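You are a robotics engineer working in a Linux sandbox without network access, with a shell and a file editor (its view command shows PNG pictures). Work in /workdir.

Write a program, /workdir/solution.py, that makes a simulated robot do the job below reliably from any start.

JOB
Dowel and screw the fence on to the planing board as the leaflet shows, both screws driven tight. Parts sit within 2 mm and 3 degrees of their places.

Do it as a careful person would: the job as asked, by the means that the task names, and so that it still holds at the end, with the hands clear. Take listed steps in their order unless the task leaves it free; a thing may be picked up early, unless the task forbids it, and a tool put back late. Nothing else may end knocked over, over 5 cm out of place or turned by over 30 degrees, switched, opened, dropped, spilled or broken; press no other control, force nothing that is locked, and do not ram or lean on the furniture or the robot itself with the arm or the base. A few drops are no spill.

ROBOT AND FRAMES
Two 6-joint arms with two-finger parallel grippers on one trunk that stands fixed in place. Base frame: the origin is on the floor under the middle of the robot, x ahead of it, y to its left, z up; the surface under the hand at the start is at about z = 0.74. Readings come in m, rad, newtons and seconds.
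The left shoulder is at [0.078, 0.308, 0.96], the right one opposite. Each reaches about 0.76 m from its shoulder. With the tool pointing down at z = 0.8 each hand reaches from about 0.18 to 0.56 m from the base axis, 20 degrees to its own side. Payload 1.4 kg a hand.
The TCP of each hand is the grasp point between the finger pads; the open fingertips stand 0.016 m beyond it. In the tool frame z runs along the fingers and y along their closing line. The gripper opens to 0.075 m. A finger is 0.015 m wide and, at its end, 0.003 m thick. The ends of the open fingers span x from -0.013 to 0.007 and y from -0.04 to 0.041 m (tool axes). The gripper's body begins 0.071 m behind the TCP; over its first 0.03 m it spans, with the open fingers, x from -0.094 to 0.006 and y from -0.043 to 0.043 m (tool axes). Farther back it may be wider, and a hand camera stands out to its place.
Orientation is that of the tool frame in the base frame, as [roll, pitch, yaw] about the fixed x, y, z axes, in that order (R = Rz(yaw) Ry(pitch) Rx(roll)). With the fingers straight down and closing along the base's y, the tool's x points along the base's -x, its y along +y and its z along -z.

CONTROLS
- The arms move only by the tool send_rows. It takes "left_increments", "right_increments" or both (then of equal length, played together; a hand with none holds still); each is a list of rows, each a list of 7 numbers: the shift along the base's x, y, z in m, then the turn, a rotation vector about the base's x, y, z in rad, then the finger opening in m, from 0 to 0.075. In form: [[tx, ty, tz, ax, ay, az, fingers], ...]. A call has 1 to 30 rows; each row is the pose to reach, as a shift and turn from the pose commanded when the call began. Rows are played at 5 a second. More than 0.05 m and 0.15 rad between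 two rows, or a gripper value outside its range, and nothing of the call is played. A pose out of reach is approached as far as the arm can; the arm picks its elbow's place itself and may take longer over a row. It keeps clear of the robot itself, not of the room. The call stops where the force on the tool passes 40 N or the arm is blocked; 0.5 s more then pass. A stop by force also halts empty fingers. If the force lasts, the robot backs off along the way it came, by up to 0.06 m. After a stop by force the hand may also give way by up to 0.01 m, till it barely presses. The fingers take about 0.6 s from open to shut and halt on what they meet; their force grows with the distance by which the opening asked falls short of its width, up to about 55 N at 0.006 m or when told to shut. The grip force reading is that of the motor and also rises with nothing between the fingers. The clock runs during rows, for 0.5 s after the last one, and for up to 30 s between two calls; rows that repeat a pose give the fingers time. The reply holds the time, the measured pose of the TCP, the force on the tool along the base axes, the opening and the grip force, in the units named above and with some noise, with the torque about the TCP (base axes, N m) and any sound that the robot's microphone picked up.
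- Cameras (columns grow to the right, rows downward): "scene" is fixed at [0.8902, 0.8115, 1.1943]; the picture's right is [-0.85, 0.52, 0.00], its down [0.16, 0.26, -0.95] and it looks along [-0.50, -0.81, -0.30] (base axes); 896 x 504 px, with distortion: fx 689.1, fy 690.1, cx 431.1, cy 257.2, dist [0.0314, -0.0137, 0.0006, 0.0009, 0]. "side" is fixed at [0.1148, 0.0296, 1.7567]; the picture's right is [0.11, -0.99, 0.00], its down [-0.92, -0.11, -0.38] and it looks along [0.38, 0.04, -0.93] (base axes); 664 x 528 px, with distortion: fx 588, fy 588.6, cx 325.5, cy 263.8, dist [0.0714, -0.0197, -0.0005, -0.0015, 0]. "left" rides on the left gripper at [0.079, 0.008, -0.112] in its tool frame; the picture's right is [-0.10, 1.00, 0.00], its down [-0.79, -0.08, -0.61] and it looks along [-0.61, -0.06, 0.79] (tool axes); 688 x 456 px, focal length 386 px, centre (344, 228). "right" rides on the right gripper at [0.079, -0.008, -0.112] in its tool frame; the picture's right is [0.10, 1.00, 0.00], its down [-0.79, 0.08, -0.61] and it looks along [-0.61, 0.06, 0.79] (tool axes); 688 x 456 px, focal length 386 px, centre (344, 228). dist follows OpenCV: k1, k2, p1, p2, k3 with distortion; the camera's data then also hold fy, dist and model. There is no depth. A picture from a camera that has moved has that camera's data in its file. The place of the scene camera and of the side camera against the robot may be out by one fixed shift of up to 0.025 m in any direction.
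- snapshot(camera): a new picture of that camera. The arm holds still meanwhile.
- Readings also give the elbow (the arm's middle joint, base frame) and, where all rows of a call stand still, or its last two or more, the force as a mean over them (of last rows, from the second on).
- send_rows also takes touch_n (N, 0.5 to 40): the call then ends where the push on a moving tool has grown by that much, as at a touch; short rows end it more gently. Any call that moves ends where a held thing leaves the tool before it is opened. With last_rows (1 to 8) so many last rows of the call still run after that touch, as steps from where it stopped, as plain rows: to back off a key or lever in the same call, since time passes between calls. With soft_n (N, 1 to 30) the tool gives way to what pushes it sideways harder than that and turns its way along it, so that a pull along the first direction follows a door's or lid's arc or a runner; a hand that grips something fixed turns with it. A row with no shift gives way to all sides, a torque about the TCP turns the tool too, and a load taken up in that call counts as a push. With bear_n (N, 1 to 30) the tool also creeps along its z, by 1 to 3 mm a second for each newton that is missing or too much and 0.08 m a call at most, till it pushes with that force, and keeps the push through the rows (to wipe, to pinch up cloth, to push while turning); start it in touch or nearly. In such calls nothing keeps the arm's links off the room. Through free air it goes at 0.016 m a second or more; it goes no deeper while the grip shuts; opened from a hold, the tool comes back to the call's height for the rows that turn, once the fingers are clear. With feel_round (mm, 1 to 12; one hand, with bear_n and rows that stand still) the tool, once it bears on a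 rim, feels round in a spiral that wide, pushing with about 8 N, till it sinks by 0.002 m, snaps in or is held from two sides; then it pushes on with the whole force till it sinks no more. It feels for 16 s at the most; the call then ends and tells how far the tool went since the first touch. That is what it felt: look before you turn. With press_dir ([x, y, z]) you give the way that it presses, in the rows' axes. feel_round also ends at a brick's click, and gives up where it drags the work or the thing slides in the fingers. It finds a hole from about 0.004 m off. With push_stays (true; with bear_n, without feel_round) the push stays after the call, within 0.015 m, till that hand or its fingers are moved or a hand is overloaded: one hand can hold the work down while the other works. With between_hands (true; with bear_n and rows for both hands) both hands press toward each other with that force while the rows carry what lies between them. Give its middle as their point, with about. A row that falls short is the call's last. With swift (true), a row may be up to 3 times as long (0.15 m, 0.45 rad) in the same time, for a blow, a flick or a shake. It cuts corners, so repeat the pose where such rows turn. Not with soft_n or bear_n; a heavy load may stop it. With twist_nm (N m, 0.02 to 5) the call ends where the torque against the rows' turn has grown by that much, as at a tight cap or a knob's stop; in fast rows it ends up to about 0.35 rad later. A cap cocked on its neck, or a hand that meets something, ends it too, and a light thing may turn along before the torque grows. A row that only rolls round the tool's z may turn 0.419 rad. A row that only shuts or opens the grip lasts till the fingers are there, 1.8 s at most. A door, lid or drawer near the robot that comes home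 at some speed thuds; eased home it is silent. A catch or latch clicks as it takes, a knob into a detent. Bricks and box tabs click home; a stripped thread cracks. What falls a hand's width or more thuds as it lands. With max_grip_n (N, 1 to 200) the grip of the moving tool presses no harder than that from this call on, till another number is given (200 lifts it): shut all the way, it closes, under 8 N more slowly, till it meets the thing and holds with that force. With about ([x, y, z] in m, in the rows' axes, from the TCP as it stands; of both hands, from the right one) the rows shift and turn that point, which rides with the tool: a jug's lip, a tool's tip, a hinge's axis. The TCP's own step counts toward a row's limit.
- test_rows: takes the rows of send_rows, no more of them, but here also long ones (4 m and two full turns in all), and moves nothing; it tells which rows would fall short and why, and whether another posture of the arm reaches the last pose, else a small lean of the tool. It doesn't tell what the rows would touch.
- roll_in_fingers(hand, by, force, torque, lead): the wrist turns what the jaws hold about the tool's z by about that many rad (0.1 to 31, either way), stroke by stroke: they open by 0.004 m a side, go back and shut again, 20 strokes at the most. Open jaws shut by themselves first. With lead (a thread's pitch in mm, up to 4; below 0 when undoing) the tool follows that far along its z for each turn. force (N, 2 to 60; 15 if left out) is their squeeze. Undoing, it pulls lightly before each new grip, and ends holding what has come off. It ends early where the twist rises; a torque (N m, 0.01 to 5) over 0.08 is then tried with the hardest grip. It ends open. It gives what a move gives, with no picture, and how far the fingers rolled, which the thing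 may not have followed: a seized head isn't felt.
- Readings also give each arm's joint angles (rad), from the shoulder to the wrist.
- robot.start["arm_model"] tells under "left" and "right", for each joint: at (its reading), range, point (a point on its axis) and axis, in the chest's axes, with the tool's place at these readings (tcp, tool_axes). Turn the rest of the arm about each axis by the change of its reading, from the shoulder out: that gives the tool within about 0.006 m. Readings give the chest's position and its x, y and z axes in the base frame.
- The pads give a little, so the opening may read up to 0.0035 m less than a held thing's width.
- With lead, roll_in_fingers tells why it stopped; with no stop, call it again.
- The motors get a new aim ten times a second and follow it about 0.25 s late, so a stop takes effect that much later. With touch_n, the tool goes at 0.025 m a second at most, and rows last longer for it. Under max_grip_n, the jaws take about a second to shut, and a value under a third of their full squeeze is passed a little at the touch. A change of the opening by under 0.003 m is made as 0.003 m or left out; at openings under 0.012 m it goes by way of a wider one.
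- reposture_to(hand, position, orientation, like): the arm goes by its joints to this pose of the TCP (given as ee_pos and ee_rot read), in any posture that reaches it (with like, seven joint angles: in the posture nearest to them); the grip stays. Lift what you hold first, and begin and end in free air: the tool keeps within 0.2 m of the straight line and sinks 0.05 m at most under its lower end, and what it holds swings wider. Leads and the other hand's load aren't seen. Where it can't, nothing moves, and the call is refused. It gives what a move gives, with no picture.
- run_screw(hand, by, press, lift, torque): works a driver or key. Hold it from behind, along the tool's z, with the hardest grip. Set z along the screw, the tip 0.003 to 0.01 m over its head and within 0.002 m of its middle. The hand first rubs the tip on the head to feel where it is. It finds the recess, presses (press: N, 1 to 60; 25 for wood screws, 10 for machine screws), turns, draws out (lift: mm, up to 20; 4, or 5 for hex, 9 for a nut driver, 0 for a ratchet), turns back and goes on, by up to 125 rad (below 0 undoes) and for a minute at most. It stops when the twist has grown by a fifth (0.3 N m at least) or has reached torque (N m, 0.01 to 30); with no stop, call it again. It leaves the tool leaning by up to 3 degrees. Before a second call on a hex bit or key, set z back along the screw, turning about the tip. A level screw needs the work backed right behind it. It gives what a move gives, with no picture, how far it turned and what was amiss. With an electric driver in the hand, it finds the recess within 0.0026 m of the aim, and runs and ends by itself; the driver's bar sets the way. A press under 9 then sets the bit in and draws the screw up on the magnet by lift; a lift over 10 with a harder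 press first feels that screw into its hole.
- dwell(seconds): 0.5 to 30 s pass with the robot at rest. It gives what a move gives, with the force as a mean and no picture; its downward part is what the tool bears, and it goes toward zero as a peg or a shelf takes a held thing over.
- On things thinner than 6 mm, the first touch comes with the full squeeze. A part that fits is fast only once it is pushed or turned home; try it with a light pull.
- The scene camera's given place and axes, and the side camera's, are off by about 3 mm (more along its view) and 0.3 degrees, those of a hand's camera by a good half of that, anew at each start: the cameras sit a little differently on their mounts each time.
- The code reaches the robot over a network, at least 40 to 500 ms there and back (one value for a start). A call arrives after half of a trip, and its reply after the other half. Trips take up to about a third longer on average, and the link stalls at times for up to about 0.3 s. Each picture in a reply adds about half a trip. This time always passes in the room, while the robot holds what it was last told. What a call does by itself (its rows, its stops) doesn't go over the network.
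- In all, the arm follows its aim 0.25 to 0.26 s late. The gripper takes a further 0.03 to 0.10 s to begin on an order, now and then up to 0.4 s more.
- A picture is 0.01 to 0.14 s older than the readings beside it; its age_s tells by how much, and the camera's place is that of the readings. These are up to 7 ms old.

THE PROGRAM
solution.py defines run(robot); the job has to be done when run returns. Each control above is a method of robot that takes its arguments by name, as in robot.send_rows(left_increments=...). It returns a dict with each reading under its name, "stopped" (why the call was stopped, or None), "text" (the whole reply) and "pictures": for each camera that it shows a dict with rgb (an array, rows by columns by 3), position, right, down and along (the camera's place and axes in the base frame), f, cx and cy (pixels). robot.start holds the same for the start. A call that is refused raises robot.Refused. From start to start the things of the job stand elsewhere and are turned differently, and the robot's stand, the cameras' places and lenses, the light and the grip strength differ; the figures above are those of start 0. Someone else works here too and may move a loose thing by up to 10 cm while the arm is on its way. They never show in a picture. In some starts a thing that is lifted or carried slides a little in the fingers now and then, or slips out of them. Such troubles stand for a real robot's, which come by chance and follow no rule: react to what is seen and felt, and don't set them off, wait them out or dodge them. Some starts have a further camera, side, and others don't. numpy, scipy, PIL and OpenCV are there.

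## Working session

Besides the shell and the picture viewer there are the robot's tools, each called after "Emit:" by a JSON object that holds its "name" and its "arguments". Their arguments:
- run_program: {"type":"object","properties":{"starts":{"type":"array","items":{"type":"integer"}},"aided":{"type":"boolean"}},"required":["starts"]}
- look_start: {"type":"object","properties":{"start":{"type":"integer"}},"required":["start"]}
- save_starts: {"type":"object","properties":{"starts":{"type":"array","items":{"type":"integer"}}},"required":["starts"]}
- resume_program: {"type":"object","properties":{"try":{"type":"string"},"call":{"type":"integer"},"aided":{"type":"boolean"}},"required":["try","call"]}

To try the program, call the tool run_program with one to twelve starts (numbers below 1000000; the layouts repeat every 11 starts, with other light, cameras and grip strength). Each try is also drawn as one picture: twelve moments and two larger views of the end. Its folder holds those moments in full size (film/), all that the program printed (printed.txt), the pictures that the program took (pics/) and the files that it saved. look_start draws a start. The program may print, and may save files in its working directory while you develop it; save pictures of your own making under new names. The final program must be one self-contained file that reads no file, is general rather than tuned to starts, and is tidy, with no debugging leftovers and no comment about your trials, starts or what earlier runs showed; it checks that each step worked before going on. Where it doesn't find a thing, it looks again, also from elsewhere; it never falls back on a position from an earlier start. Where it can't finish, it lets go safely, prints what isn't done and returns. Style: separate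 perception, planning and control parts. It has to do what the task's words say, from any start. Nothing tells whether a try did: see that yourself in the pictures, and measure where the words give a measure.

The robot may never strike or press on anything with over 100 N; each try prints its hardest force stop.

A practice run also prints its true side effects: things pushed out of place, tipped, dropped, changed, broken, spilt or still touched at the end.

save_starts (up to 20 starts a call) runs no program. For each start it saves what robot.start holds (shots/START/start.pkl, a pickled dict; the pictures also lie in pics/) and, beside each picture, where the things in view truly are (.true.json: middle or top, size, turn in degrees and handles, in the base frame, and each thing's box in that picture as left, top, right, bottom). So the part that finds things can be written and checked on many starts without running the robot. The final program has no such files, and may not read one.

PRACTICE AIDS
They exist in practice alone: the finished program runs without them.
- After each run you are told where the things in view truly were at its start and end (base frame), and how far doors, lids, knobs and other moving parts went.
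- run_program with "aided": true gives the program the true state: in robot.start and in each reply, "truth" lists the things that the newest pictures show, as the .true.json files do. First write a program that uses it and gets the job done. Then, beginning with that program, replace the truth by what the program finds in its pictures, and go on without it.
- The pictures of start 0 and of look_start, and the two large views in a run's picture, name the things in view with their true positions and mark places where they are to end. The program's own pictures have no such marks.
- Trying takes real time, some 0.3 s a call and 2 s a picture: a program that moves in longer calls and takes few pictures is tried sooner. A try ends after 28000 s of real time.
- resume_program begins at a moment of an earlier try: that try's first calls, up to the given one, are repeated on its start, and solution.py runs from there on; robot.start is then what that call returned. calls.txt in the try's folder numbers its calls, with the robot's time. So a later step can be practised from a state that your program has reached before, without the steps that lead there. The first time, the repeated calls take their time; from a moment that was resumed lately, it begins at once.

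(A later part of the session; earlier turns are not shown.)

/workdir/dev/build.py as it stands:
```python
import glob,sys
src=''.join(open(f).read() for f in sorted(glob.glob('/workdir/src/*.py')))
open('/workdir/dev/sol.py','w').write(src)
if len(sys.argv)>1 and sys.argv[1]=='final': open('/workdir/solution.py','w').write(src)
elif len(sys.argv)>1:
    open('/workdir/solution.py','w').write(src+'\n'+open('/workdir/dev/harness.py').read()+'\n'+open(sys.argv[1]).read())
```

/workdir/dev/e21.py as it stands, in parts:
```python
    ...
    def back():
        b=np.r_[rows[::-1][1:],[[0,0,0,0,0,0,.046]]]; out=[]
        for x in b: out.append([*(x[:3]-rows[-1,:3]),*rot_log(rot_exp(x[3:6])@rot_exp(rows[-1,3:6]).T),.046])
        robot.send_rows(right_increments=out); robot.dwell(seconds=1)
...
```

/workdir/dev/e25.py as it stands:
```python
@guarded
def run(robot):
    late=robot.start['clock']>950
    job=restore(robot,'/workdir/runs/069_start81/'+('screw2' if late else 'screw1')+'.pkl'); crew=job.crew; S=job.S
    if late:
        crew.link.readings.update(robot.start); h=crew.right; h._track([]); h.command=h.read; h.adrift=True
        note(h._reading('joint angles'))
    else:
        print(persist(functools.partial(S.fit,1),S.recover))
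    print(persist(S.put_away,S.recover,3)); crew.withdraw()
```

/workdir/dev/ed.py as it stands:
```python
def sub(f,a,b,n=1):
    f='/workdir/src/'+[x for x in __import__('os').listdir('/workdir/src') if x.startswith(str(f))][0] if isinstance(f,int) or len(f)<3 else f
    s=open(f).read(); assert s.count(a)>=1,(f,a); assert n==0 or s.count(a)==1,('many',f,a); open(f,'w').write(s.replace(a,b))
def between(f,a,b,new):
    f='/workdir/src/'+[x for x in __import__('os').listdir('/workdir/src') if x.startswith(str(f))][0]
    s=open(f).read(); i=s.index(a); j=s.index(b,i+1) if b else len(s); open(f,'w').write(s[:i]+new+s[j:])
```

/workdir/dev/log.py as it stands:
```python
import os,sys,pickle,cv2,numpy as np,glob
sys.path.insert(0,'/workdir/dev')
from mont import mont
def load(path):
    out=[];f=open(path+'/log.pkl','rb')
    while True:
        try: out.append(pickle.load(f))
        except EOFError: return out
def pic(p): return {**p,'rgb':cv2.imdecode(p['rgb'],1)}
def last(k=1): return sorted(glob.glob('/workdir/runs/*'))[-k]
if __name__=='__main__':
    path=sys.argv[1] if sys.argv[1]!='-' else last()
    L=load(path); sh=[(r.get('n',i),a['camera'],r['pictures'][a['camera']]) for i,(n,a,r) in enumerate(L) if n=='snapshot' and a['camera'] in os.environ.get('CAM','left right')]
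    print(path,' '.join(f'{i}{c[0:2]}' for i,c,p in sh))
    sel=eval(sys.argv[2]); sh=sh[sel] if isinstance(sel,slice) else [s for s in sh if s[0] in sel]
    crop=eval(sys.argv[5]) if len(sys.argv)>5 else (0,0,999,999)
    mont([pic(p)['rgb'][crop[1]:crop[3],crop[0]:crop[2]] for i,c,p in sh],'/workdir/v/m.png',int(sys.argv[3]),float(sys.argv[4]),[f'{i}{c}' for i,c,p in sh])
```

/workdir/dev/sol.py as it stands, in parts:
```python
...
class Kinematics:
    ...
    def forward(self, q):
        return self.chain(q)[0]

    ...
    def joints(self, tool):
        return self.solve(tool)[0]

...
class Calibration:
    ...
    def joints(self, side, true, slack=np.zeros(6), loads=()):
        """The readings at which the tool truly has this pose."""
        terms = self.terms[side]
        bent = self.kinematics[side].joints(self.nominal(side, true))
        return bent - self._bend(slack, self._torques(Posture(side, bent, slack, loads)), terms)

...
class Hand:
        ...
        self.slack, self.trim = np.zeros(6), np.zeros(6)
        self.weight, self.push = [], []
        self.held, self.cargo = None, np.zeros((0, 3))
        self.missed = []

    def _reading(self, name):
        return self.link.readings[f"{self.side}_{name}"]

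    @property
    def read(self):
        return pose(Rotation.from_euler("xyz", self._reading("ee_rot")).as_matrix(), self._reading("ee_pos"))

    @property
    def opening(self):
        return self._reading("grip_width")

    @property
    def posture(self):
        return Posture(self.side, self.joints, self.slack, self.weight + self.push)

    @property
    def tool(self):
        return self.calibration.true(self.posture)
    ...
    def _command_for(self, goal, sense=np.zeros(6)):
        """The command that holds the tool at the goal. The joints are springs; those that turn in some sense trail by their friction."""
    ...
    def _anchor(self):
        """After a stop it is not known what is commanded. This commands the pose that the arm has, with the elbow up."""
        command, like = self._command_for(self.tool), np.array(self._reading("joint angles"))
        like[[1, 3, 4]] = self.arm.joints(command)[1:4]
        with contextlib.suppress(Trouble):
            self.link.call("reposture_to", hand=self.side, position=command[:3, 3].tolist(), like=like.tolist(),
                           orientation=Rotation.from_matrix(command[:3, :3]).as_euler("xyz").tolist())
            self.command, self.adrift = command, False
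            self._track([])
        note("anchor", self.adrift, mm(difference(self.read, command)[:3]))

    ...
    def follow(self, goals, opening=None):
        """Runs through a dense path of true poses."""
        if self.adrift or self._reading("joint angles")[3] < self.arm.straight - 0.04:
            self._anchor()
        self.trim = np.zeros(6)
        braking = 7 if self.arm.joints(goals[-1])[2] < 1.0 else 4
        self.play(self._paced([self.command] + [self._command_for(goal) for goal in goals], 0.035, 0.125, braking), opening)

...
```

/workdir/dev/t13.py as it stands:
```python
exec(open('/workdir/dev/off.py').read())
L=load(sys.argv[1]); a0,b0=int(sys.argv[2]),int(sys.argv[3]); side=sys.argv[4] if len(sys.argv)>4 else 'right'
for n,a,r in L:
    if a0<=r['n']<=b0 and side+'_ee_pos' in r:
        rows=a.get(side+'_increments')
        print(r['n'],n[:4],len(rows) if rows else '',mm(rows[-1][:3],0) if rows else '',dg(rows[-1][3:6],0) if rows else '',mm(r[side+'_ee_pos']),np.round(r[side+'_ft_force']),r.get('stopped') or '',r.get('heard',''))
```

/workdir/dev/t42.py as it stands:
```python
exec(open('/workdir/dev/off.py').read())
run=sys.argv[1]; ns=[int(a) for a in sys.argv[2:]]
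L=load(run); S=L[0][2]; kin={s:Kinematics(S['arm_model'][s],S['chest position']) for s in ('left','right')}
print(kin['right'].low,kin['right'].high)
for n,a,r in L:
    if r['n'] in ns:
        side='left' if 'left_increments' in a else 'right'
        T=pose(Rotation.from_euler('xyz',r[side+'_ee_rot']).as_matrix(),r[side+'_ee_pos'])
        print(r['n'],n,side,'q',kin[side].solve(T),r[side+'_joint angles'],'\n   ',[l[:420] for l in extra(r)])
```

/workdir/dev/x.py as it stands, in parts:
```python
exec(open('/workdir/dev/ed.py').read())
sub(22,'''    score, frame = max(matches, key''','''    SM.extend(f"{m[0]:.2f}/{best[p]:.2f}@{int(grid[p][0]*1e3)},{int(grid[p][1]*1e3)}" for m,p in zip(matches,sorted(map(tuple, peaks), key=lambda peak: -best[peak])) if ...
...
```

Emit:
{"name": "resume_program", "arguments": {"try": "runs/069_start81", "call": 749}}

```text
start 81: the program ran to its end; ended at 1052 s after 14 calls; force stops 0; side effects: planing tools power is still touched; picture: runs/071_start81/film.png
truly, at the start (base frame, m): rebated birch bed middle [0.466, -0.182, 0.752], turned 94.0 degrees; walnut fence middle [0.623, 0.063, 0.751], turned -22.0 degrees; wooden dowel middle [0.333, -0.022, 0.744], turned -166.0 degrees; wooden dowel middle [0.66, -0.018, 0.744], turned 33.0 degrees; wood screw middle [0.446, 0.055, 0.763], turned -27.0 degrees; wood screw middle [0.473, 0.042, 0.763], turned -27.0 degrees; screw stand middle [0.432, 0.062, 0.756], turned -27.0 degrees; walnut peg middle [0.405, 0.225, 0.765], turned 90.0 degrees; walnut peg middle [0.405, 0.257, 0.765], turned 90.0 degrees; walnut peg middle [0.405, 0.289, 0.765], turned 90.0 degrees; peg block middle [0.405, 0.273, 0.751], turned -90.0 degrees; slotted stile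 middle [0.525, 0.16, 0.756], turned 1.0 degrees; walnut peg middle [0.405, 0.321, 0.765], turned 90.0 degrees; tenoned rail middle [0.585, 0.228, 0.756], turned -89.0 degrees; electric cross screwdriver middle [0.567, -0.371, 0.899], turned 0.0 degrees; way bar (green end pushed in: it drives in; red: o middle [0.567, -0.376, 0.848], slid to 0.005 (shut -0.005, open 0.005)
truly, at the end (base frame, m): rebated birch bed middle [0.54, -0.138, 0.752], turned 94.0 degrees; walnut fence middle [0.571, -0.221, 0.775], turned 4.0 degrees; wood screw middle [0.591, -0.22, 0.768], turned 99.0 degrees; electric cross screwdriver middle [0.566, -0.4, 1.115], turned 5.0 degrees; way bar (green end pushed in: it drives in; red: o middle [0.551, -0.403, 1.067], slid to 0.005 (shut -0.005, open 0.005); electric cross screwdriver shaft middle [0.533, -0.397, 1.017], turned to -5119.8 degrees (shut 0.0, open 360.0); walnut peg middle [0.405, 0.321, 0.765], turned 90.0 degrees; walnut peg middle [0.405, 0.289, 0.765], turned 90.0 degrees; cross screwdriver middle [0.651, -0.37, 0.841], turned 0.0 degrees; walnut peg middle [0.405, 0.257, 0.765], turned 90.0 degrees; peg block middle [0.405, 0.273, 0.751], turned -90.0 degrees; walnut peg middle [0.405, 0.225, 0.765], turned 90.0 degrees; tool block middle [0.61, -0.37, 0.775], turned 0.0 degrees; tenoned rail middle [0.585, 0.297, 0.756], turned -91.0 degrees; slotted stile middle [0.525, 0.16, 0.756], turned 1.0 degrees; tenoned rail middle [0.585, 0.228, 0.756], turned -89.0 degrees
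truly, parts that move: way bar (green end pushed in: it drives in; red: o slides from -5 (shut) to 5 (open) mm: 5 at the start, 5 to 5 on the way, 5 at the end; electric cross screwdriver shaft turns from 0 (shut) to 360 (open) degrees: -2611 at the start, -5120.8 to -2610.9 on the way, -5119.8 at the end
Trouble: a pose is out of the right arm's reach.
Trouble: the right arm's move was cut short (stopped in row 9 (right hand): the arm was blocked; the commanded pose is now the measured one).
Trouble: the right arm's move was cut short (stopped in row 8 (right hand): the arm was blocked; the commanded pose is now the measured one).
False
FAILED OutOfReach("a pose is out of the right arm's reach")
```

```bash
cd /workdir; W=200 dev/n runs/071_start81 | head -20; python3 dev/t13.py runs/071_start81 749 770 | cut -c1-200; python3 dev/t42.py runs/071_start81 751 752 753 754 2>&1| cut -c1-400; python3 dev/t13.py runs/070_start81 722 750 | cut -c1-150
```

```text
746 [-0.183, 1.002, 0.0, 0.031, 1.367, 1.333, -0.182]
748 anchor False [-4.8 0.6 -23.3]
749 TROUBLE a pose is out of the right arm's reach play:1804 < follow:1847 < _travel:2005 < move:1999 < _carry:2622
751 anchor False [-5 -0.3 -24]
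752 anchor False [-5.4 -0.5 -25.1]
754 TROUBLE the right arm's move was cut short (stopped in row 9 (right hand): the arm was blocked; the commanded pose is now the measured one) play:1805 < follow:1847 < _travel:2005 < park:2013 < loo
756 anchor False [-3.8 1.8 -23.8]
758 TROUBLE the right arm's move was cut short (stopped in row 8 (right hand): the arm was blocked; the commanded pose is now the measured one) play:1805 < follow:1847 < _travel:2005 < park:2013 < loo
759 anchor False [-4.5 1.4 -15.4]
760 solution.py", line 2965, in run
 print(persist(S.put_away,S.recover,3)); crew.withdraw()
 ~~~~~~~~~~~~~^^
 File "solution.py", line 2204, in withdraw
 self.park(hand)
 ~~~~~~~~~^^^^^^
 File "solution.py", line 2013, in park
 self._travel(hand, goal)
 ~~~~~~~~~~~~^^^^^^^^^^^^
 File "solution.py", line 2005, in _travel
 hand.follow(path, opening)
749 send 29 [-29.  -3. -65.] [  0. -20.  -8.] [ 618.7 -373.1 1075.5] [ 5. -2.  3.]  
750 send 11 [0. 1. 7.] [ 0. -0.  0.] [ 619.1 -370.8 1080. ] [-0. -0. -3.]  
751 repo    [ 620.1 -371.  1079.1] [ 0. -0. -3.]  
752 repo    [ 620.7 -371.4 1077. ] [ 0.  0. -3.]  
753 send 30 [-54. -21.  34.] [ 0. -7. -3.] [ 594.  -390.  1109.1] [ 1.  1. -3.]  
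754 send 9 [-150.    8.  -77.] [ -1. -10.  -4.] [ 588.3 -389.2 1094.2] [-1. -1. -3.] stopped in row 9 (right hand): the arm was blocked; the commanded pose is now the measured one 
755 send 11 [-0.  2.  6.] [ 0. -0.  0.] [ 590.3 -389.  1094.4] [-0.  1. -4.]  
756 repo    [ 591.9 -387.  1091.2] [ 1. -1. -4.]  
757 send 30 [-48. -10.  24.] [-1. -9. -2.] [ 573.6 -398.9 1117.3] [ 2. -1. -2.]  
758 send 8 [-125.   17.  -80.] [ -2. -11.  -3.] [ 568.3 -398.2 1103.5] [-0.  0. -3.] stopped in row 8 (right hand): the arm was blocked; the commanded pose is now the measured one 
759 repo    [ 569.1 -396.6 1107.4] [ 2. -1.  1.]  
760 send 30 [-141.   14.  -55.] [ -3. -20.  -4.] [ 567.2 -400.1 1112.9] [-1.  1. -5.]  
[-2.5831 -1.5359  0.0349 -1.5359 -1.5359 -2.0595] [3.0194 2.0595 3.0543 1.5359 1.5359 2.0595]
751 reposture_to right q (array([-0.1836,  0.8797,  0.2968,  1.1807,  0.2391, -0.164 ]), np.float64(0.00020694951570143783)) [-0.183, 0.93, 0.0, 0.194, 1.234, 1.332, -0.164] 
    ['stops so far: 7, the hardest at 43 N']
752 reposture_to right q (array([-0.1842,  0.9115,  0.2401,  1.2099,  0.2399, -0.1652]), np.float64(-4.5986101302797344e-05)) [-0.183, 0.92, 0.0, 0.223, 1.218, 1.332, -0.164] 
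    ['stops so far: 7, the hardest at 43 N']
753 send_rows right q (array([-0.2348,  0.7328,  0.4485,  1.1587,  0.2652, -0.1643]), np.float64(0.0027976196348421523)) [-0.234, 0.932, 0.0, 0.042, 1.367, 1.306, -0.164] 
    ['stops so far: 7, the hardest at 43 N']
754 send_rows right q (array([-0.234 ,  0.7503,  0.4489,  1.2003,  0.259 , -0.1635]), np.float64(0.0028087162958134737)) [-0.234, 0.946, 0.0, 0.047, 1.407, 1.311, -0.164] 
    ['stops so far: 8, the hardest at 43 N', 'stopped in row 9 (right hand): the arm was blocked; the commanded pose is now the measured one']
722 send 4 [-5. -1. -2.] [ 0. -0.  9.] [ 571.9 -219.   942.9] [-1. -0.  1.]  
723 send 4 [-0.  0.  1.] [ 0. -0.  8.] [ 570.5 -219.5  943.1] [-3.  1.  2.]  
724 send 4 [-1. -0.  1.] [ 0. -0.  8.] [ 569.7 -219.3  943. ] [-0.  0.  2.]  
725 send 4 [0. 0. 1.] [ 0. -0.  8.] [ 568.4 -218.8  943.1] [-3.  0.  2.]  
726 send 4 [ 0. -1.  1.] [ 0. -0.  8.] [ 568.  -219.6  943.5] [-2.  1.  2.]  
727 send 4 [ 0. -0.  1.] [ 0. -0.  9.] [ 566.6 -219.6  943.6] [-5.  3.  1.]  
728 send 4 [ 0. -1.  1.] [ 0. -0.  9.] [ 566.4 -219.8  944. ] [1. 0. 3.]  
729 send 6 [ -4.  -2. -11.] [-1.  2. -1.] [ 565.8 -219.3  943.4] [ 0. -1.  6.]  
730 send 8 [ -9.  -4. -23.] [-2.  4. -1.] [ 565.7 -219.   941.2] [-0.  1.  6.]  
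731 send 8 [-10.  -6. -22.] [-2.  4. -0.] [ 565.9 -220.3  937.4] [-1.  1. 10.]  
732 send 6 [ -1.  -4. -10.] [-1.  1. -0.] [ 566.6 -220.6  935.3] [-0.  1. 12.]  
733 send 5 [-0. -1. -3.] [-0.  0. -0.] [ 566.4 -220.5  934.1] [-1.  1. 12.]  
734 send 5 [-2. -1. -4.] [-0.  0. -0.] [ 566.5 -220.7  933.1] [-0.  1. 13.]  
735 send 5 [ 0. -0. -1.] [ 0.  0. -0.] [ 566.4 -220.6  932.5] [-2.  1. 13.]  
736 send 5 [-0.  0. -1.] [0. 0. 0.] [ 566.5 -220.6  932. ] [-1.  1. 12.]  
737 send 5 [ 0.  0. -0.] [ 0.  0. -0.] [ 566.9 -220.6  931.6] [-1.  1. 12.]  
738 send 3 [0. 0. 0.] [0. 0. 0.] [ 566.7 -222.6  931. ] [-1.  1. 12.]  
739 send 1 [2. 2. 4.] [ 1. -1. -0.] [ 566.7 -222.6  931.3] [ 2. -1. 15.]  
740 send 3 [0. 0. 0.] [0. 0. 0.] [ 566.6 -223.3  930.5] [-0. -0. 13.]  
741 send 1 [ 0.  0. -1.] [ 0.  0. -0.] [ 566.5 -222.4  930.2] [-0. -1. 14.]  
742 send 3 [0. 0. 0.] [0. 0. 0.] [ 566.3 -222.5  930.4] [ 0.  0. 13.]  
743 send 1 [-0. -1.  0.] [ 0. -0.  0.] [ 566.4 -221.9  930.3] [-1. -0. 14.]  
744 send 3 [0. 0. 0.] [0. 0. 0.] [ 566.2 -222.3  930.3] [-1. -0. 13.]  click
745 send 1 [ 0.  1. -0.] [-0. -0.  0.] [ 566.3 -222.   930.2] [1. 1. 8.]  
746 send 5 [18.  8. 35.] [ 4. -6.  2.] [ 568.6 -220.1  932.2] [-0. -1.  7.]  
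747 send 6 [12. 13. 47.] [ 5. -8.  2.] [ 566.8 -218.5  935.3] [-1. -0. -1.]  
749 send 2 [ 1.  3. 13.] [ 1. -2.  1.] [ 567.  -218.3  936. ] [-0.  0. -3.]  
750 send 5 [-2.  0. 44.] [-0. -0.  0.] [ 566.1 -217.5  974.6] [-0.  0. -4.]  
```

```bash
cd /workdir; python3 - <<'E'
exec(open('/workdir/dev/ed.py').read())
sub(40,"""        command, like = self._command_for(self.tool), np.array(self._reading("joint angles"))
        like[[1, 3, 4]] = self.arm.joints(command)[1:4]
""","""        q, like = self.arm.joints(self._command_for(self.tool)), np.array(self._reading("joint angles"))
        q[1:4] += max(0.0, 0.6 - q[2]) * np.array([-0.5, 1, -0.5])
        command, like[[1, 3, 4]] = self.arm.forward(q), q[1:4]
""")
sub(40,"This commands the pose that the arm has, with the elbow up.","This commands the pose that the arm has, with the elbow bent.")
E
python3 dev/build.py dev/e25.py
```

```text
(no output)
```

Emit:
{"name": "resume_program", "arguments": {"try": "runs/069_start81", "call": 749}}

```text
start 81: the program ran to its end; ended at 1093 s after 22 calls; force stops 0; side effects: planing tools power is still touched; picture: runs/072_start81/film.png
truly, at the start (base frame, m): rebated birch bed middle [0.466, -0.182, 0.752], turned 94.0 degrees; walnut fence middle [0.623, 0.063, 0.751], turned -22.0 degrees; wooden dowel middle [0.333, -0.022, 0.744], turned -166.0 degrees; wooden dowel middle [0.66, -0.018, 0.744], turned 33.0 degrees; wood screw middle [0.446, 0.055, 0.763], turned -27.0 degrees; wood screw middle [0.473, 0.042, 0.763], turned -27.0 degrees; screw stand middle [0.432, 0.062, 0.756], turned -27.0 degrees; walnut peg middle [0.405, 0.225, 0.765], turned 90.0 degrees; walnut peg middle [0.405, 0.257, 0.765], turned 90.0 degrees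; walnut peg middle [0.405, 0.289, 0.765], turned 90.0 degrees; peg block middle [0.405, 0.273, 0.751], turned -90.0 degrees; slotted stile middle [0.525, 0.16, 0.756], turned 1.0 degrees; walnut peg middle [0.405, 0.321, 0.765], turned 90.0 degrees; tenoned rail middle [0.585, 0.228, 0.756], turned -89.0 degrees; electric cross screwdriver middle [0.567, -0.371, 0.899], turned 0.0 degrees; way bar (green end pushed in: it drives in; red: o middle [0.567, -0.376, 0.848], slid to 0.005 (shut -0.005, open 0.005)
truly, at the end (base frame, m): rebated birch bed middle [0.54, -0.138, 0.752], turned 94.0 degrees; walnut fence middle [0.571, -0.221, 0.775], turned 4.0 degrees; electric cross screwdriver middle [0.547, -0.402, 1.1], turned 5.0 degrees; way bar (green end pushed in: it drives in; red: o middle [0.526, -0.404, 1.053], slid to 0.005 (shut -0.005, open 0.005); electric cross screwdriver shaft middle [0.504, -0.396, 1.005], turned to -5119.8 degrees (shut 0.0, open 360.0); walnut peg middle [0.405, 0.321, 0.765], turned 90.0 degrees; cross screwdriver middle [0.651, -0.37, 0.841], turned 0.0 degrees; walnut peg middle [0.405, 0.289, 0.765], turned 90.0 degrees; walnut peg middle [0.405, 0.257, 0.765], turned 90.0 degrees; peg block middle [0.405, 0.273, 0.751], turned -90.0 degrees; walnut peg middle [0.405, 0.225, 0.765], turned 90.0 degrees; tool block middle [0.61, -0.37, 0.775], turned 0.0 degrees; tenoned rail middle [0.585, 0.297, 0.756], turned -91.0 degrees; slotted stile middle [0.525, 0.16, 0.756], turned 1.0 degrees; tenoned rail middle [0.585, 0.228, 0.756], turned -89.0 degrees; slotted stile middle [0.63, 0.505, 0.756], turned -90.0 degrees
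truly, parts that move: way bar (green end pushed in: it drives in; red: o slides from -5 (shut) to 5 (open) mm: 5 at the start, 5 to 5 on the way, 5 at the end; electric cross screwdriver shaft turns from 0 (shut) to 360 (open) degrees: -5119.8 at the start, -5119.8 to -5119.8 on the way, -5119.8 at the end
Trouble: the right arm's move was cut short (stopped in row 16 (right hand): the arm was blocked; the commanded pose is now the measured one).
Trouble: the right arm's move was cut short (stopped in row 30 (right hand): the arm was blocked; the commanded pose is now the measured one).
Trouble: the right arm's move was cut short (stopped in row 7 (right hand): the arm was blocked; the commanded pose is now the measured one).
False
FAILED Trouble("the right arm's move was cut short (stopped in row 6 (right hand): the arm was blocked; the commanded pose is now the measured one)")
```

```bash
cd /workdir; python3 dev/t13.py runs/072_start81 746 770 | cut -c1-130; python3 dev/t42.py runs/072_start81 748 749 750 751 752 753 754 755 756 2>&1| cut -c1-400 | grep -v "stops so"; python3 - <<'E'
exec(open('/workdir/dev/off.py').read())
import pickle
f=open('runs/072_start81/log.pkl','rb')
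try:
    while True:
        n,a,r=pickle.load(f)
        if n=='reposture_to': print(np.round(a['like'],3), r['right_joint angles'], [l for l in r['text'].split('\n') if not l.startswith(('left','right_','chest','clock'))])
except EOFError: pass
E
```

```text
748 repo    [ 606.1 -369.2 1068.6] [ 0. -0. -3.]  
749 send 30 [  5.  -8. -37.] [ -0. -15.  -6.] [ 628.9 -375.7 1065.8] [ 1. -1. -2.]  
750 send 4 [-30.   3. -26.] [ 0. -5. -2.] [ 628.9 -375.8 1065.8] [ 1. -1. -2.]  
752 send 30 [23. -2. 27.] [0. 7. 2.] [ 629.  -375.9 1065.8] [ 1.  0. -2.]  
753 send 30 [23. -2. 28.] [0. 8. 2.] [ 626.6 -376.8 1065. ] [ 1. -1. -2.]  
754 send 30 [-13.   1. -23.] [-0. -4.  1.] [ 628.1 -377.  1066. ] [ 1.  0. -2.]  
755 send 30 [-23.   2. -37.] [-0. -7.  0.] [ 628.1 -377.2 1066. ] [ 1. -0. -3.]  
756 send 16 [-11.   1. -18.] [-0. -4.  0.] [ 621.4 -376.1 1049.6] [ 0. -0. -4.] stopped in row 16 (right hand): the arm was blocke
757 send 12 [-0.  1.  7.] [ 0. -0.  0.] [ 621.  -375.8 1052.9] [-1.  0. -5.]  
758 repo    [ 616.9 -374.8 1052.8] [ 1. -0. -2.]  
759 repo    [ 614.5 -374.  1052.7] [-0.  0. -5.]  
760 send 30 [-89. -19.  40.] [ -1. -12.  -3.] [ 592.8 -385.8 1066. ] [-1. -0. -3.] stopped in row 30 (right hand): the arm was blo
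761 send 11 [-1.  2.  5.] [0. 0. 0.] [ 592.2 -383.7 1069.5] [ 0. -1. -3.]  
762 repo    [ 587.2 -381.9 1069.4] [ 2. -0. -2.]  
763 repo    [ 584.7 -381.5 1068.8] [ 1. -0. -5.]  
764 send 30 [-51. -15.  33.] [ -1. -12.  -3.] [ 567.6 -394.2 1099.2] [ 0. -0. -2.]  
765 send 7 [-114.   12.  -60.] [ -3. -12.  -2.] [ 562.3 -393.7 1086.8] [ 1. -0. -2.] stopped in row 7 (right hand): the arm was bl
766 repo    [ 558.3 -392.9 1086.5] [ 1.  0. -2.]  
767 send 30 [-54.  -6.  18.] [ -2. -15.  -2.] [ 552.7 -401.9 1108.2] [ 0. -1. -3.]  
768 send 6 [-86.  16. -60.] [ -2. -11.  -2.] [ 547.7 -401.1 1096.1] [-1.  2. -3.] stopped in row 6 (right hand): the arm was block
[-2.5831 -1.5359  0.0349 -1.5359 -1.5359 -2.0595] [3.0194 2.0595 3.0543 1.5359 1.5359 2.0595]
748 reposture_to right q (array([-0.1822,  0.8054,  0.4515,  1.1625,  0.2322, -0.1745]), np.float64(0.0028787756784169893)) [-0.182, 1.011, 0.0, 0.033, 1.375, 1.339, -0.175] 
749 send_rows right q (array([-0.1849,  0.834 ,  0.4532,  1.0604,  0.2199, -0.1439]), np.float64(0.002924798059885547)) [-0.185, 1.038, 0.0, 0.037, 1.274, 1.349, -0.145] 
750 send_rows right q (array([-0.1851,  0.8344,  0.4526,  1.0607,  0.22  , -0.144 ]), np.float64(0.002907654664391246)) [-0.185, 1.038, 0.0, 0.037, 1.274, 1.351, -0.145] 
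Traceback (most recent call last):
  File "/workdir/dev/t42.py", line 8, in <module>
    T=pose(Rotation.from_euler('xyz',r[side+'_ee_rot']).as_matrix(),r[side+'_ee_pos'])
                                     ~^^^^^^^^^^^^^^^^
KeyError: 'right_ee_rot'
[-0.183  0.693  0.     0.6    1.031  1.333 -0.182] [-0.182, 1.011, 0.0, 0.033, 1.375, 1.339, -0.175] ['stops so far: 7, the hardest at 43 N']
[-0.19   0.744  0.     0.6    0.996  1.342 -0.14 ] [-0.19, 1.047, 0.0, 0.037, 1.337, 1.342, -0.141] ['stops so far: 8, the hardest at 43 N']
[-0.19   0.741  0.     0.6    1.004  1.342 -0.141] [-0.19, 1.045, 0.0, 0.037, 1.347, 1.339, -0.141] ['stops so far: 8, the hardest at 43 N']
[-0.222  0.692  0.     0.6    1.104  1.321 -0.143] [-0.22, 0.991, 0.0, 0.037, 1.445, 1.321, -0.143] ['stops so far: 9, the hardest at 43 N']
[-0.22   0.688  0.     0.6    1.117  1.321 -0.143] [-0.22, 0.991, 0.0, 0.037, 1.456, 1.319, -0.145] ['stops so far: 9, the hardest at 43 N']
[-0.257  0.638  0.     0.6    1.196  1.306 -0.159] [-0.257, 0.93, 0.0, 0.054, 1.531, 1.304, -0.164] ['stops so far: 10, the hardest at 43 N']
```

```bash
cd /workdir; python3 - <<'E'
exec(open('/workdir/dev/ed.py').read())
sub(40,"""        q[1:4] += max(0.0, 0.6 - q[2]) * np.array([-0.5, 1, -0.5])
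""","""        if self.locked:
            q[1:4] += (1.1 - q[2]) * np.array([-0.6, 1, -0.4])
""")
sub(40,"This commands the pose that the arm has, with the elbow bent.","This commands the pose that the arm has, or unlocks its elbow.")
sub(40,"""        if self.adrift or self._reading("joint angles")[3] < self.arm.straight - 0.04:""","        if self.adrift or self.locked:")
sub(40,"""    @property
    def posture(self):""","""    @property
    def locked(self):
        \"\"\"Whether the elbow has snapped through straight, from where rows don't bring it back.\"\"\"
        return self._reading("joint angles")[3] < self.arm.straight - 0.04

    @property
    def posture(self):""")
E
python3 dev/build.py dev/e25.py
```

```text
(no output)
```

Emit:
{"name": "resume_program", "arguments": {"try": "runs/069_start81", "call": 749}}

```text
start 81: the program ran to its end; ended at 1080 s after 18 calls; force stops 0; side effects: planing tools power is still touched; picture: runs/073_start81/film.png
truly, at the start (base frame, m): rebated birch bed middle [0.466, -0.182, 0.752], turned 94.0 degrees; walnut fence middle [0.623, 0.063, 0.751], turned -22.0 degrees; wooden dowel middle [0.333, -0.022, 0.744], turned -166.0 degrees; wooden dowel middle [0.66, -0.018, 0.744], turned 33.0 degrees; wood screw middle [0.446, 0.055, 0.763], turned -27.0 degrees; wood screw middle [0.473, 0.042, 0.763], turned -27.0 degrees; screw stand middle [0.432, 0.062, 0.756], turned -27.0 degrees; walnut peg middle [0.405, 0.225, 0.765], turned 90.0 degrees; walnut peg middle [0.405, 0.257, 0.765], turned 90.0 degrees; walnut peg middle [0.405, 0.289, 0.765], turned 90.0 degrees; peg block middle [0.405, 0.273, 0.751], turned -90.0 degrees; slotted stile middle [0.525, 0.16, 0.756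], turned 1.0 degrees; walnut peg middle [0.405, 0.321, 0.765], turned 90.0 degrees; tenoned rail middle [0.585, 0.228, 0.756], turned -89.0 degrees; electric cross screwdriver middle [0.567, -0.371, 0.899], turned 0.0 degrees; way bar (green end pushed in: it drives in; red: o middle [0.567, -0.376, 0.848], slid to 0.005 (shut -0.005, open 0.005)
truly, at the end (base frame, m): rebated birch bed middle [0.54, -0.138, 0.752], turned 94.0 degrees; walnut fence middle [0.571, -0.221, 0.775], turned 4.0 degrees; electric cross screwdriver middle [0.41, -0.38, 1.035], turned 0.0 degrees; way bar (green end pushed in: it drives in; red: o middle [0.41, -0.386, 0.985], slid to 0.005 (shut -0.005, open 0.005); electric cross screwdriver shaft middle [0.411, -0.381, 0.932], turned to -5119.8 degrees (shut 0.0, open 360.0); walnut peg middle [0.405, 0.321, 0.765], turned 90.0 degrees; walnut peg middle [0.405, 0.289, 0.765], turned 90.0 degrees; walnut peg middle [0.405, 0.257, 0.765], turned 90.0 degrees; peg block middle [0.405, 0.273, 0.751], turned -90.0 degrees; walnut peg middle [0.405, 0.225, 0.765], turned 90.0 degrees; cross screwdriver middle [0.651, -0.37, 0.841], turned 0.0 degrees; tool block middle [0.61, -0.37, 0.775], turned 0.0 degrees; tenoned rail middle [0.585, 0.297, 0.756], turned -91.0 degrees; slotted stile middle [0.525, 0.16, 0.756], turned 1.0 degrees; tenoned rail middle [0.585, 0.228, 0.756], turned -89.0 degrees; slotted stile middle [0.63, 0.505, 0.756], turned -90.0 degrees
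truly, parts that move: way bar (green end pushed in: it drives in; red: o slides from -5 (shut) to 5 (open) mm: 5 at the start, 5 to 5 on the way, 5 at the end; electric cross screwdriver shaft turns from 0 (shut) to 360 (open) degrees: -5119.8 at the start, -5119.8 to -5119.8 on the way, -5119.8 at the end
Trouble: a pose is out of the right arm's reach.
Trouble: the right arm's move was cut short (stopped in row 29 (right hand): the arm was blocked; the commanded pose is now the measured one).
Trouble: the right arm's move was cut short (stopped in row 30 (right hand): the arm was blocked; the commanded pose is now the measured one).
False
```

```bash
cd /workdir; W=200 dev/n runs/073_start81 | head; python3 - <<'E'
import pickle, numpy as np
f=open('runs/073_start81/log.pkl','rb')
try:
    while True:
        n,a,r=pickle.load(f)
        if 'right_joint angles' in r: print(r['n'],n[:4],np.round(a['like'],2) if 'like' in a else '', r['right_joint angles'],r['clock'], [l[:90] for l in r['text'].split('\n') if not l.startswith(('left','right_','chest','clock','stops so'))])
except EOFError: pass
E
```

```text
746 [-0.183, 1.002, 0.0, 0.031, 1.367, 1.333, -0.182]
748 anchor False [40.8 -8.8 -22.5]
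750 TROUBLE a pose is out of the right arm's reach play:1809 < follow:1854 < _travel:2012 < move:2006 < _carry:2629
752 anchor False [24.7 -6.2 -9.6]
753 anchor False [32 -7.2 -15.7]
755 TROUBLE the right arm's move was cut short (stopped in row 29 (right hand): the arm was blocked; the commanded pose is now the measured one) play:1810 < follow:1854 < _travel:2012 < park:2020 < lo
757 anchor False [33.5 -8.3 0]
758 anchor False [51.1 -12.6 -7.2]
760 TROUBLE the right arm's move was cut short (stopped in row 30 (right hand): the arm was blocked; the commanded pose is now the measured one) play:1810 < follow:1854 < _travel:2012 < park:2020 < lo
761 anchor False [-4.7 -0.2 -14.4]
0 star  [-0.183, 1.002, 0.0, 0.031, 1.367, 1.333, -0.182] 1016.0 ["right joints allow a turn about the tool's z of: [2.094, -1.92]"]
748 repo [-0.18  0.38  0.    1.1   0.85  1.33 -0.18] [-0.183, 0.997, 0.0, 0.033, 1.412, 1.333, -0.183] 1017.5 []
749 send  [-0.183, 0.993, 0.0, 0.031, 1.365, 1.333, -0.183] 1024.1 ["right joints allow a turn about the tool's z of: [2.269, -1.92]"]
750 send  [-0.183, 0.995, 0.0, 0.075, 1.306, 1.337, -0.175] 1026.3 ['right hand out of reach, approached as far as the arm can: row 8 (row 8: joint 3 at its en', "right joints allow a turn about the tool's z of: [0.524, -0.175]"]
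751 send  [-0.183, 0.941, 0.0, 0.168, 1.257, 1.33, -0.168] 1028.7 ["right joints allow a turn about the tool's z of: [2.269, -1.92]"]
752 repo [-0.18  0.37  0.    1.1   0.82  1.33 -0.17] [-0.183, 0.944, 0.0, 0.037, 1.442, 1.332, -0.176] 1030.1 []
753 repo [-0.18  0.32  0.    1.1   0.92  1.33 -0.18] [-0.182, 0.929, 0.0, 0.037, 1.52, 1.332, -0.182] 1031.0 []
754 send  [-0.183, 0.932, 0.0, 0.037, 1.456, 1.328, -0.182] 1037.6 ["right joints allow a turn about the tool's z of: [2.269, -1.92]"]
755 send  [-0.213, 0.923, 0.0, 0.045, 1.492, 1.319, -0.176] 1044.5 ["right joints allow a turn about the tool's z of: [0.524, -0.175]", 'stopped in row 29 (right hand): the arm was blocked; the commanded pose is now the measure']
756 send  [-0.215, 0.874, 0.0, 0.138, 1.456, 1.314, -0.176] 1047.3 ["right joints allow a turn about the tool's z of: [2.269, -1.92]"]
757 repo [-0.22  0.29  0.    1.1   1.01  1.31 -0.18] [-0.213, 0.874, 0.0, 0.035, 1.581, 1.314, -0.176] 1048.7 []
758 repo [-0.21  0.25  0.    1.1   1.07  1.31 -0.18] [-0.213, 0.874, 0.0, 0.035, 1.581, 1.314, -0.176] 1049.6 []
759 send  [-0.215, 0.873, 0.0, 0.035, 1.581, 1.314, -0.171] 1056.2 ["right joints allow a turn about the tool's z of: [2.269, -1.92]"]
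760 send  [-0.279, 0.829, 0.0, 0.117, 1.585, 1.288, -0.183] 1063.3 ["right joints allow a turn about the tool's z of: [0.175, 0.0]", 'stopped in row 30 (right hand): the arm was blocked; the commanded pose is now the measure']
761 repo [-0.28  0.24  0.    1.1   1.13  1.29 -0.18] [-0.281, 0.264, 0.0, 1.103, 1.164, 1.286, -0.185] 1064.8 []
762 send  [-0.279, 0.571, 0.0, 0.609, 1.339, 1.286, -0.183] 1071.4 ["right joints allow a turn about the tool's z of: [2.269, -1.92]"]
763 send  [-0.309, 0.258, 0.0, 1.164, 0.918, 1.272, -0.164] 1078.0 ["right joints allow a turn about the tool's z of: [2.269, -1.92]"]
764 send  [-0.354, -0.368, 0.0, 2.265, 0.173, 1.248, -0.131] 1080.2 ["right joints allow a turn about the tool's z of: [2.269, -1.92]"]
```

```bash
cd /workdir; python3 - <<'E'
exec(open('/workdir/dev/ed.py').read())
sub(40,"(1.1 - q[2]) * np.array([-0.6, 1, -0.4])","(1.7 - q[2]) * np.array([-0.65, 1, -0.35])")
E
python3 dev/build.py dev/e25.py
```

```text
(no output)
```

Emit:
{"name": "resume_program", "arguments": {"try": "runs/069_start81", "call": 749}}

```text
start 81: the program ran to its end; ended at 1089 s after 20 calls; force stops 0; side effects: planing tools power is still touched; picture: runs/074_start81/film.png
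truly, at the start (base frame, m): rebated birch bed middle [0.466, -0.182, 0.752], turned 94.0 degrees; walnut fence middle [0.623, 0.063, 0.751], turned -22.0 degrees; wooden dowel middle [0.333, -0.022, 0.744], turned -166.0 degrees; wooden dowel middle [0.66, -0.018, 0.744], turned 33.0 degrees; wood screw middle [0.446, 0.055, 0.763], turned -27.0 degrees; wood screw middle [0.473, 0.042, 0.763], turned -27.0 degrees; screw stand middle [0.432, 0.062, 0.756], turned -27.0 degrees; walnut peg middle [0.405, 0.225, 0.765], turned 90.0 degrees; walnut peg middle [0.405, 0.257, 0.765], turned 90.0 degrees; walnut peg middle [0.405, 0.289, 0.765], turned 90.0 degrees; peg block middle [0.405, 0.273, 0.751], turned -90.0 degrees; slotted stile middle [0.525, 0.16, 0.756], turned 1.0 degrees; walnut peg middle [0.405, 0.321, 0.765], turned 90.0 degrees; tenoned rail middle [0.585, 0.228, 0.756], turned -89.0 degrees; electric cross screwdriver middle [0.567, -0.371, 0.899], turned 0.0 degrees; way bar (green end pushed in: it drives in; red: o middle [0.567, -0.376, 0.848], slid to 0.005 (shut -0.005, open 0.005)
truly, at the end (base frame, m): rebated birch bed middle [0.54, -0.138, 0.752], turned 94.0 degrees; walnut fence middle [0.571, -0.221, 0.775], turned 4.0 degrees; electric cross screwdriver middle [0.41, -0.381, 1.036], turned 0.0 degrees; way bar (green end pushed in: it drives in; red: o middle [0.41, -0.386, 0.985], slid to 0.005 (shut -0.005, open 0.005); electric cross screwdriver shaft middle [0.411, -0.381, 0.932], turned to -5119.8 degrees (shut 0.0, open 360.0); walnut peg middle [0.405, 0.321, 0.765], turned 90.0 degrees; walnut peg middle [0.405, 0.289, 0.765], turned 90.0 degrees; walnut peg middle [0.405, 0.257, 0.765], turned 90.0 degrees; peg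 block middle [0.405, 0.273, 0.751], turned -90.0 degrees; walnut peg middle [0.405, 0.225, 0.765], turned 90.0 degrees; cross screwdriver middle [0.651, -0.37, 0.841], turned 0.0 degrees; tool block middle [0.61, -0.37, 0.775], turned 0.0 degrees; tenoned rail middle [0.585, 0.297, 0.756], turned -91.0 degrees; slotted stile middle [0.525, 0.16, 0.756], turned 1.0 degrees; tenoned rail middle [0.585, 0.228, 0.756], turned -89.0 degrees; slotted stile middle [0.63, 0.505, 0.756], turned -90.0 degrees
truly, parts that move: way bar (green end pushed in: it drives in; red: o slides from -5 (shut) to 5 (open) mm: 5 at the start, 5 to 5 on the way, 5 at the end; electric cross screwdriver shaft turns from 0 (shut) to 360 (open) degrees: -5119.8 at the start, -5119.8 to -5119.8 on the way, -5119.8 at the end
Trouble: a pose is out of the right arm's reach.
Trouble: a pose is out of the right arm's reach.
Trouble: the right arm's move was cut short (stopped in row 30 (right hand): the arm was blocked; the commanded pose is now the measured one).
False
```

```bash
cd /workdir; cat > dev/t57.py <<'E'
import pickle, numpy as np, sys
f=open(sys.argv[1]+'/log.pkl','rb')
try:
    while True:
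        n,a,r=pickle.load(f)
        if 'right_joint angles' in r: print(r['n'],n[:4],np.round(a['like'],2) if 'like' in a else '', r['right_joint angles'],r['right_ee_pos'],np.round(a.get('position',[]),3), [l[:70] for l in r['text'].split('\n') if not l.startswith(('left','right_','chest','clock','stops so','right joints'))])
except EOFError: pass
E
python3 dev/t57.py runs/074_start81
```

```text
0 star  [-0.183, 1.002, 0.0, 0.031, 1.367, 1.333, -0.182] [0.6069, -0.3694, 1.0751] [] []
748 repo [-0.18 -0.05  0.    1.7   0.67  1.33 -0.18] [-0.182, 0.995, 0.0, 0.031, 1.422, 1.335, -0.182] [0.595, -0.3662, 1.0712] [ 0.46  -0.341  1.069] []
749 send  [-0.182, 0.997, 0.0, 0.031, 1.422, 1.335, -0.182] [0.5951, -0.3663, 1.071] [] []
750 send  [-0.18, 0.997, 0.0, 0.04, 1.351, 1.335, -0.18] [0.6098, -0.3684, 1.0769] [] []
751 send  [-0.183, 0.99, 0.0, 0.089, 1.297, 1.333, -0.175] [0.6183, -0.3713, 1.0723] [] ['right hand out of reach, approached as far as the arm can: row 7 (row ']
752 send  [-0.182, 0.979, 0.0, 0.073, 1.3, 1.335, -0.168] [0.6167, -0.3697, 1.0824] [] []
753 repo [-0.18 -0.06  0.    1.7   0.63  1.34 -0.17] [-0.182, 0.904, 0.0, 0.038, 1.475, 1.335, -0.175] [0.5726, -0.362, 1.1093] [ 0.466 -0.341  1.079] []
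754 repo [-0.18 -0.14  0.    1.7   0.78  1.34 -0.18] [-0.169, 0.892, 0.0, 0.037, 1.553, 1.344, -0.157] [0.5548, -0.3531, 1.1064] [ 0.427 -0.334  1.087] []
755 send  [-0.169, 0.892, 0.0, 0.037, 1.553, 1.342, -0.157] [0.5549, -0.353, 1.1065] [] []
756 send  [-0.18, 0.894, 0.0, 0.037, 1.484, 1.337, -0.175] [0.5694, -0.3612, 1.1139] [] []
757 send  [-0.19, 0.881, 0.0, 0.056, 1.457, 1.328, -0.169] [0.5717, -0.3652, 1.1181] [] ['right hand out of reach, approached as far as the arm can: row 7 (row ']
758 send  [-0.192, 0.829, 0.0, 0.148, 1.412, 1.318, -0.166] [0.5713, -0.3639, 1.1228] [] []
759 repo [-0.19 -0.18  0.    1.7   0.79  1.32 -0.17] [-0.188, 0.792, 0.0, 0.035, 1.585, 1.318, -0.166] [0.531, -0.3548, 1.1498] [ 0.42  -0.333  1.099] []
760 repo [-0.19 -0.25  0.    1.7   0.89  1.32 -0.17] [-0.188, 0.792, 0.0, 0.035, 1.585, 1.318, -0.166] [0.531, -0.3548, 1.1498] [ 0.39  -0.327  1.109] []
761 send  [-0.19, 0.78, 0.0, 0.119, 1.59, 1.321, -0.166] [0.5276, -0.355, 1.1326] [] ['stopped in row 30 (right hand): the arm was blocked; the commanded pos']
762 repo [-0.19 -0.23  0.    1.7   0.96  1.32 -0.17] [-0.19, -0.211, 0.0, 1.705, 0.998, 1.318, -0.166] [0.3738, -0.3255, 1.0819] [ 0.38  -0.325  1.095] []
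763 send  [-0.19, 0.079, 0.0, 1.339, 1.065, 1.323, -0.164] [0.4437, -0.3393, 1.1065] [] []
764 send  [-0.192, 0.497, 0.0, 0.668, 1.309, 1.323, -0.166] [0.5182, -0.3547, 1.131] [] []
765 send  [-0.288, 0.063, 0.0, 1.464, 0.717, 1.278, -0.147] [0.4891, -0.383, 1.1133] [] []
766 send  [-0.356, -0.368, 0.0, 2.264, 0.175, 1.246, -0.127] [0.4142, -0.3809, 1.0351] [] []
```

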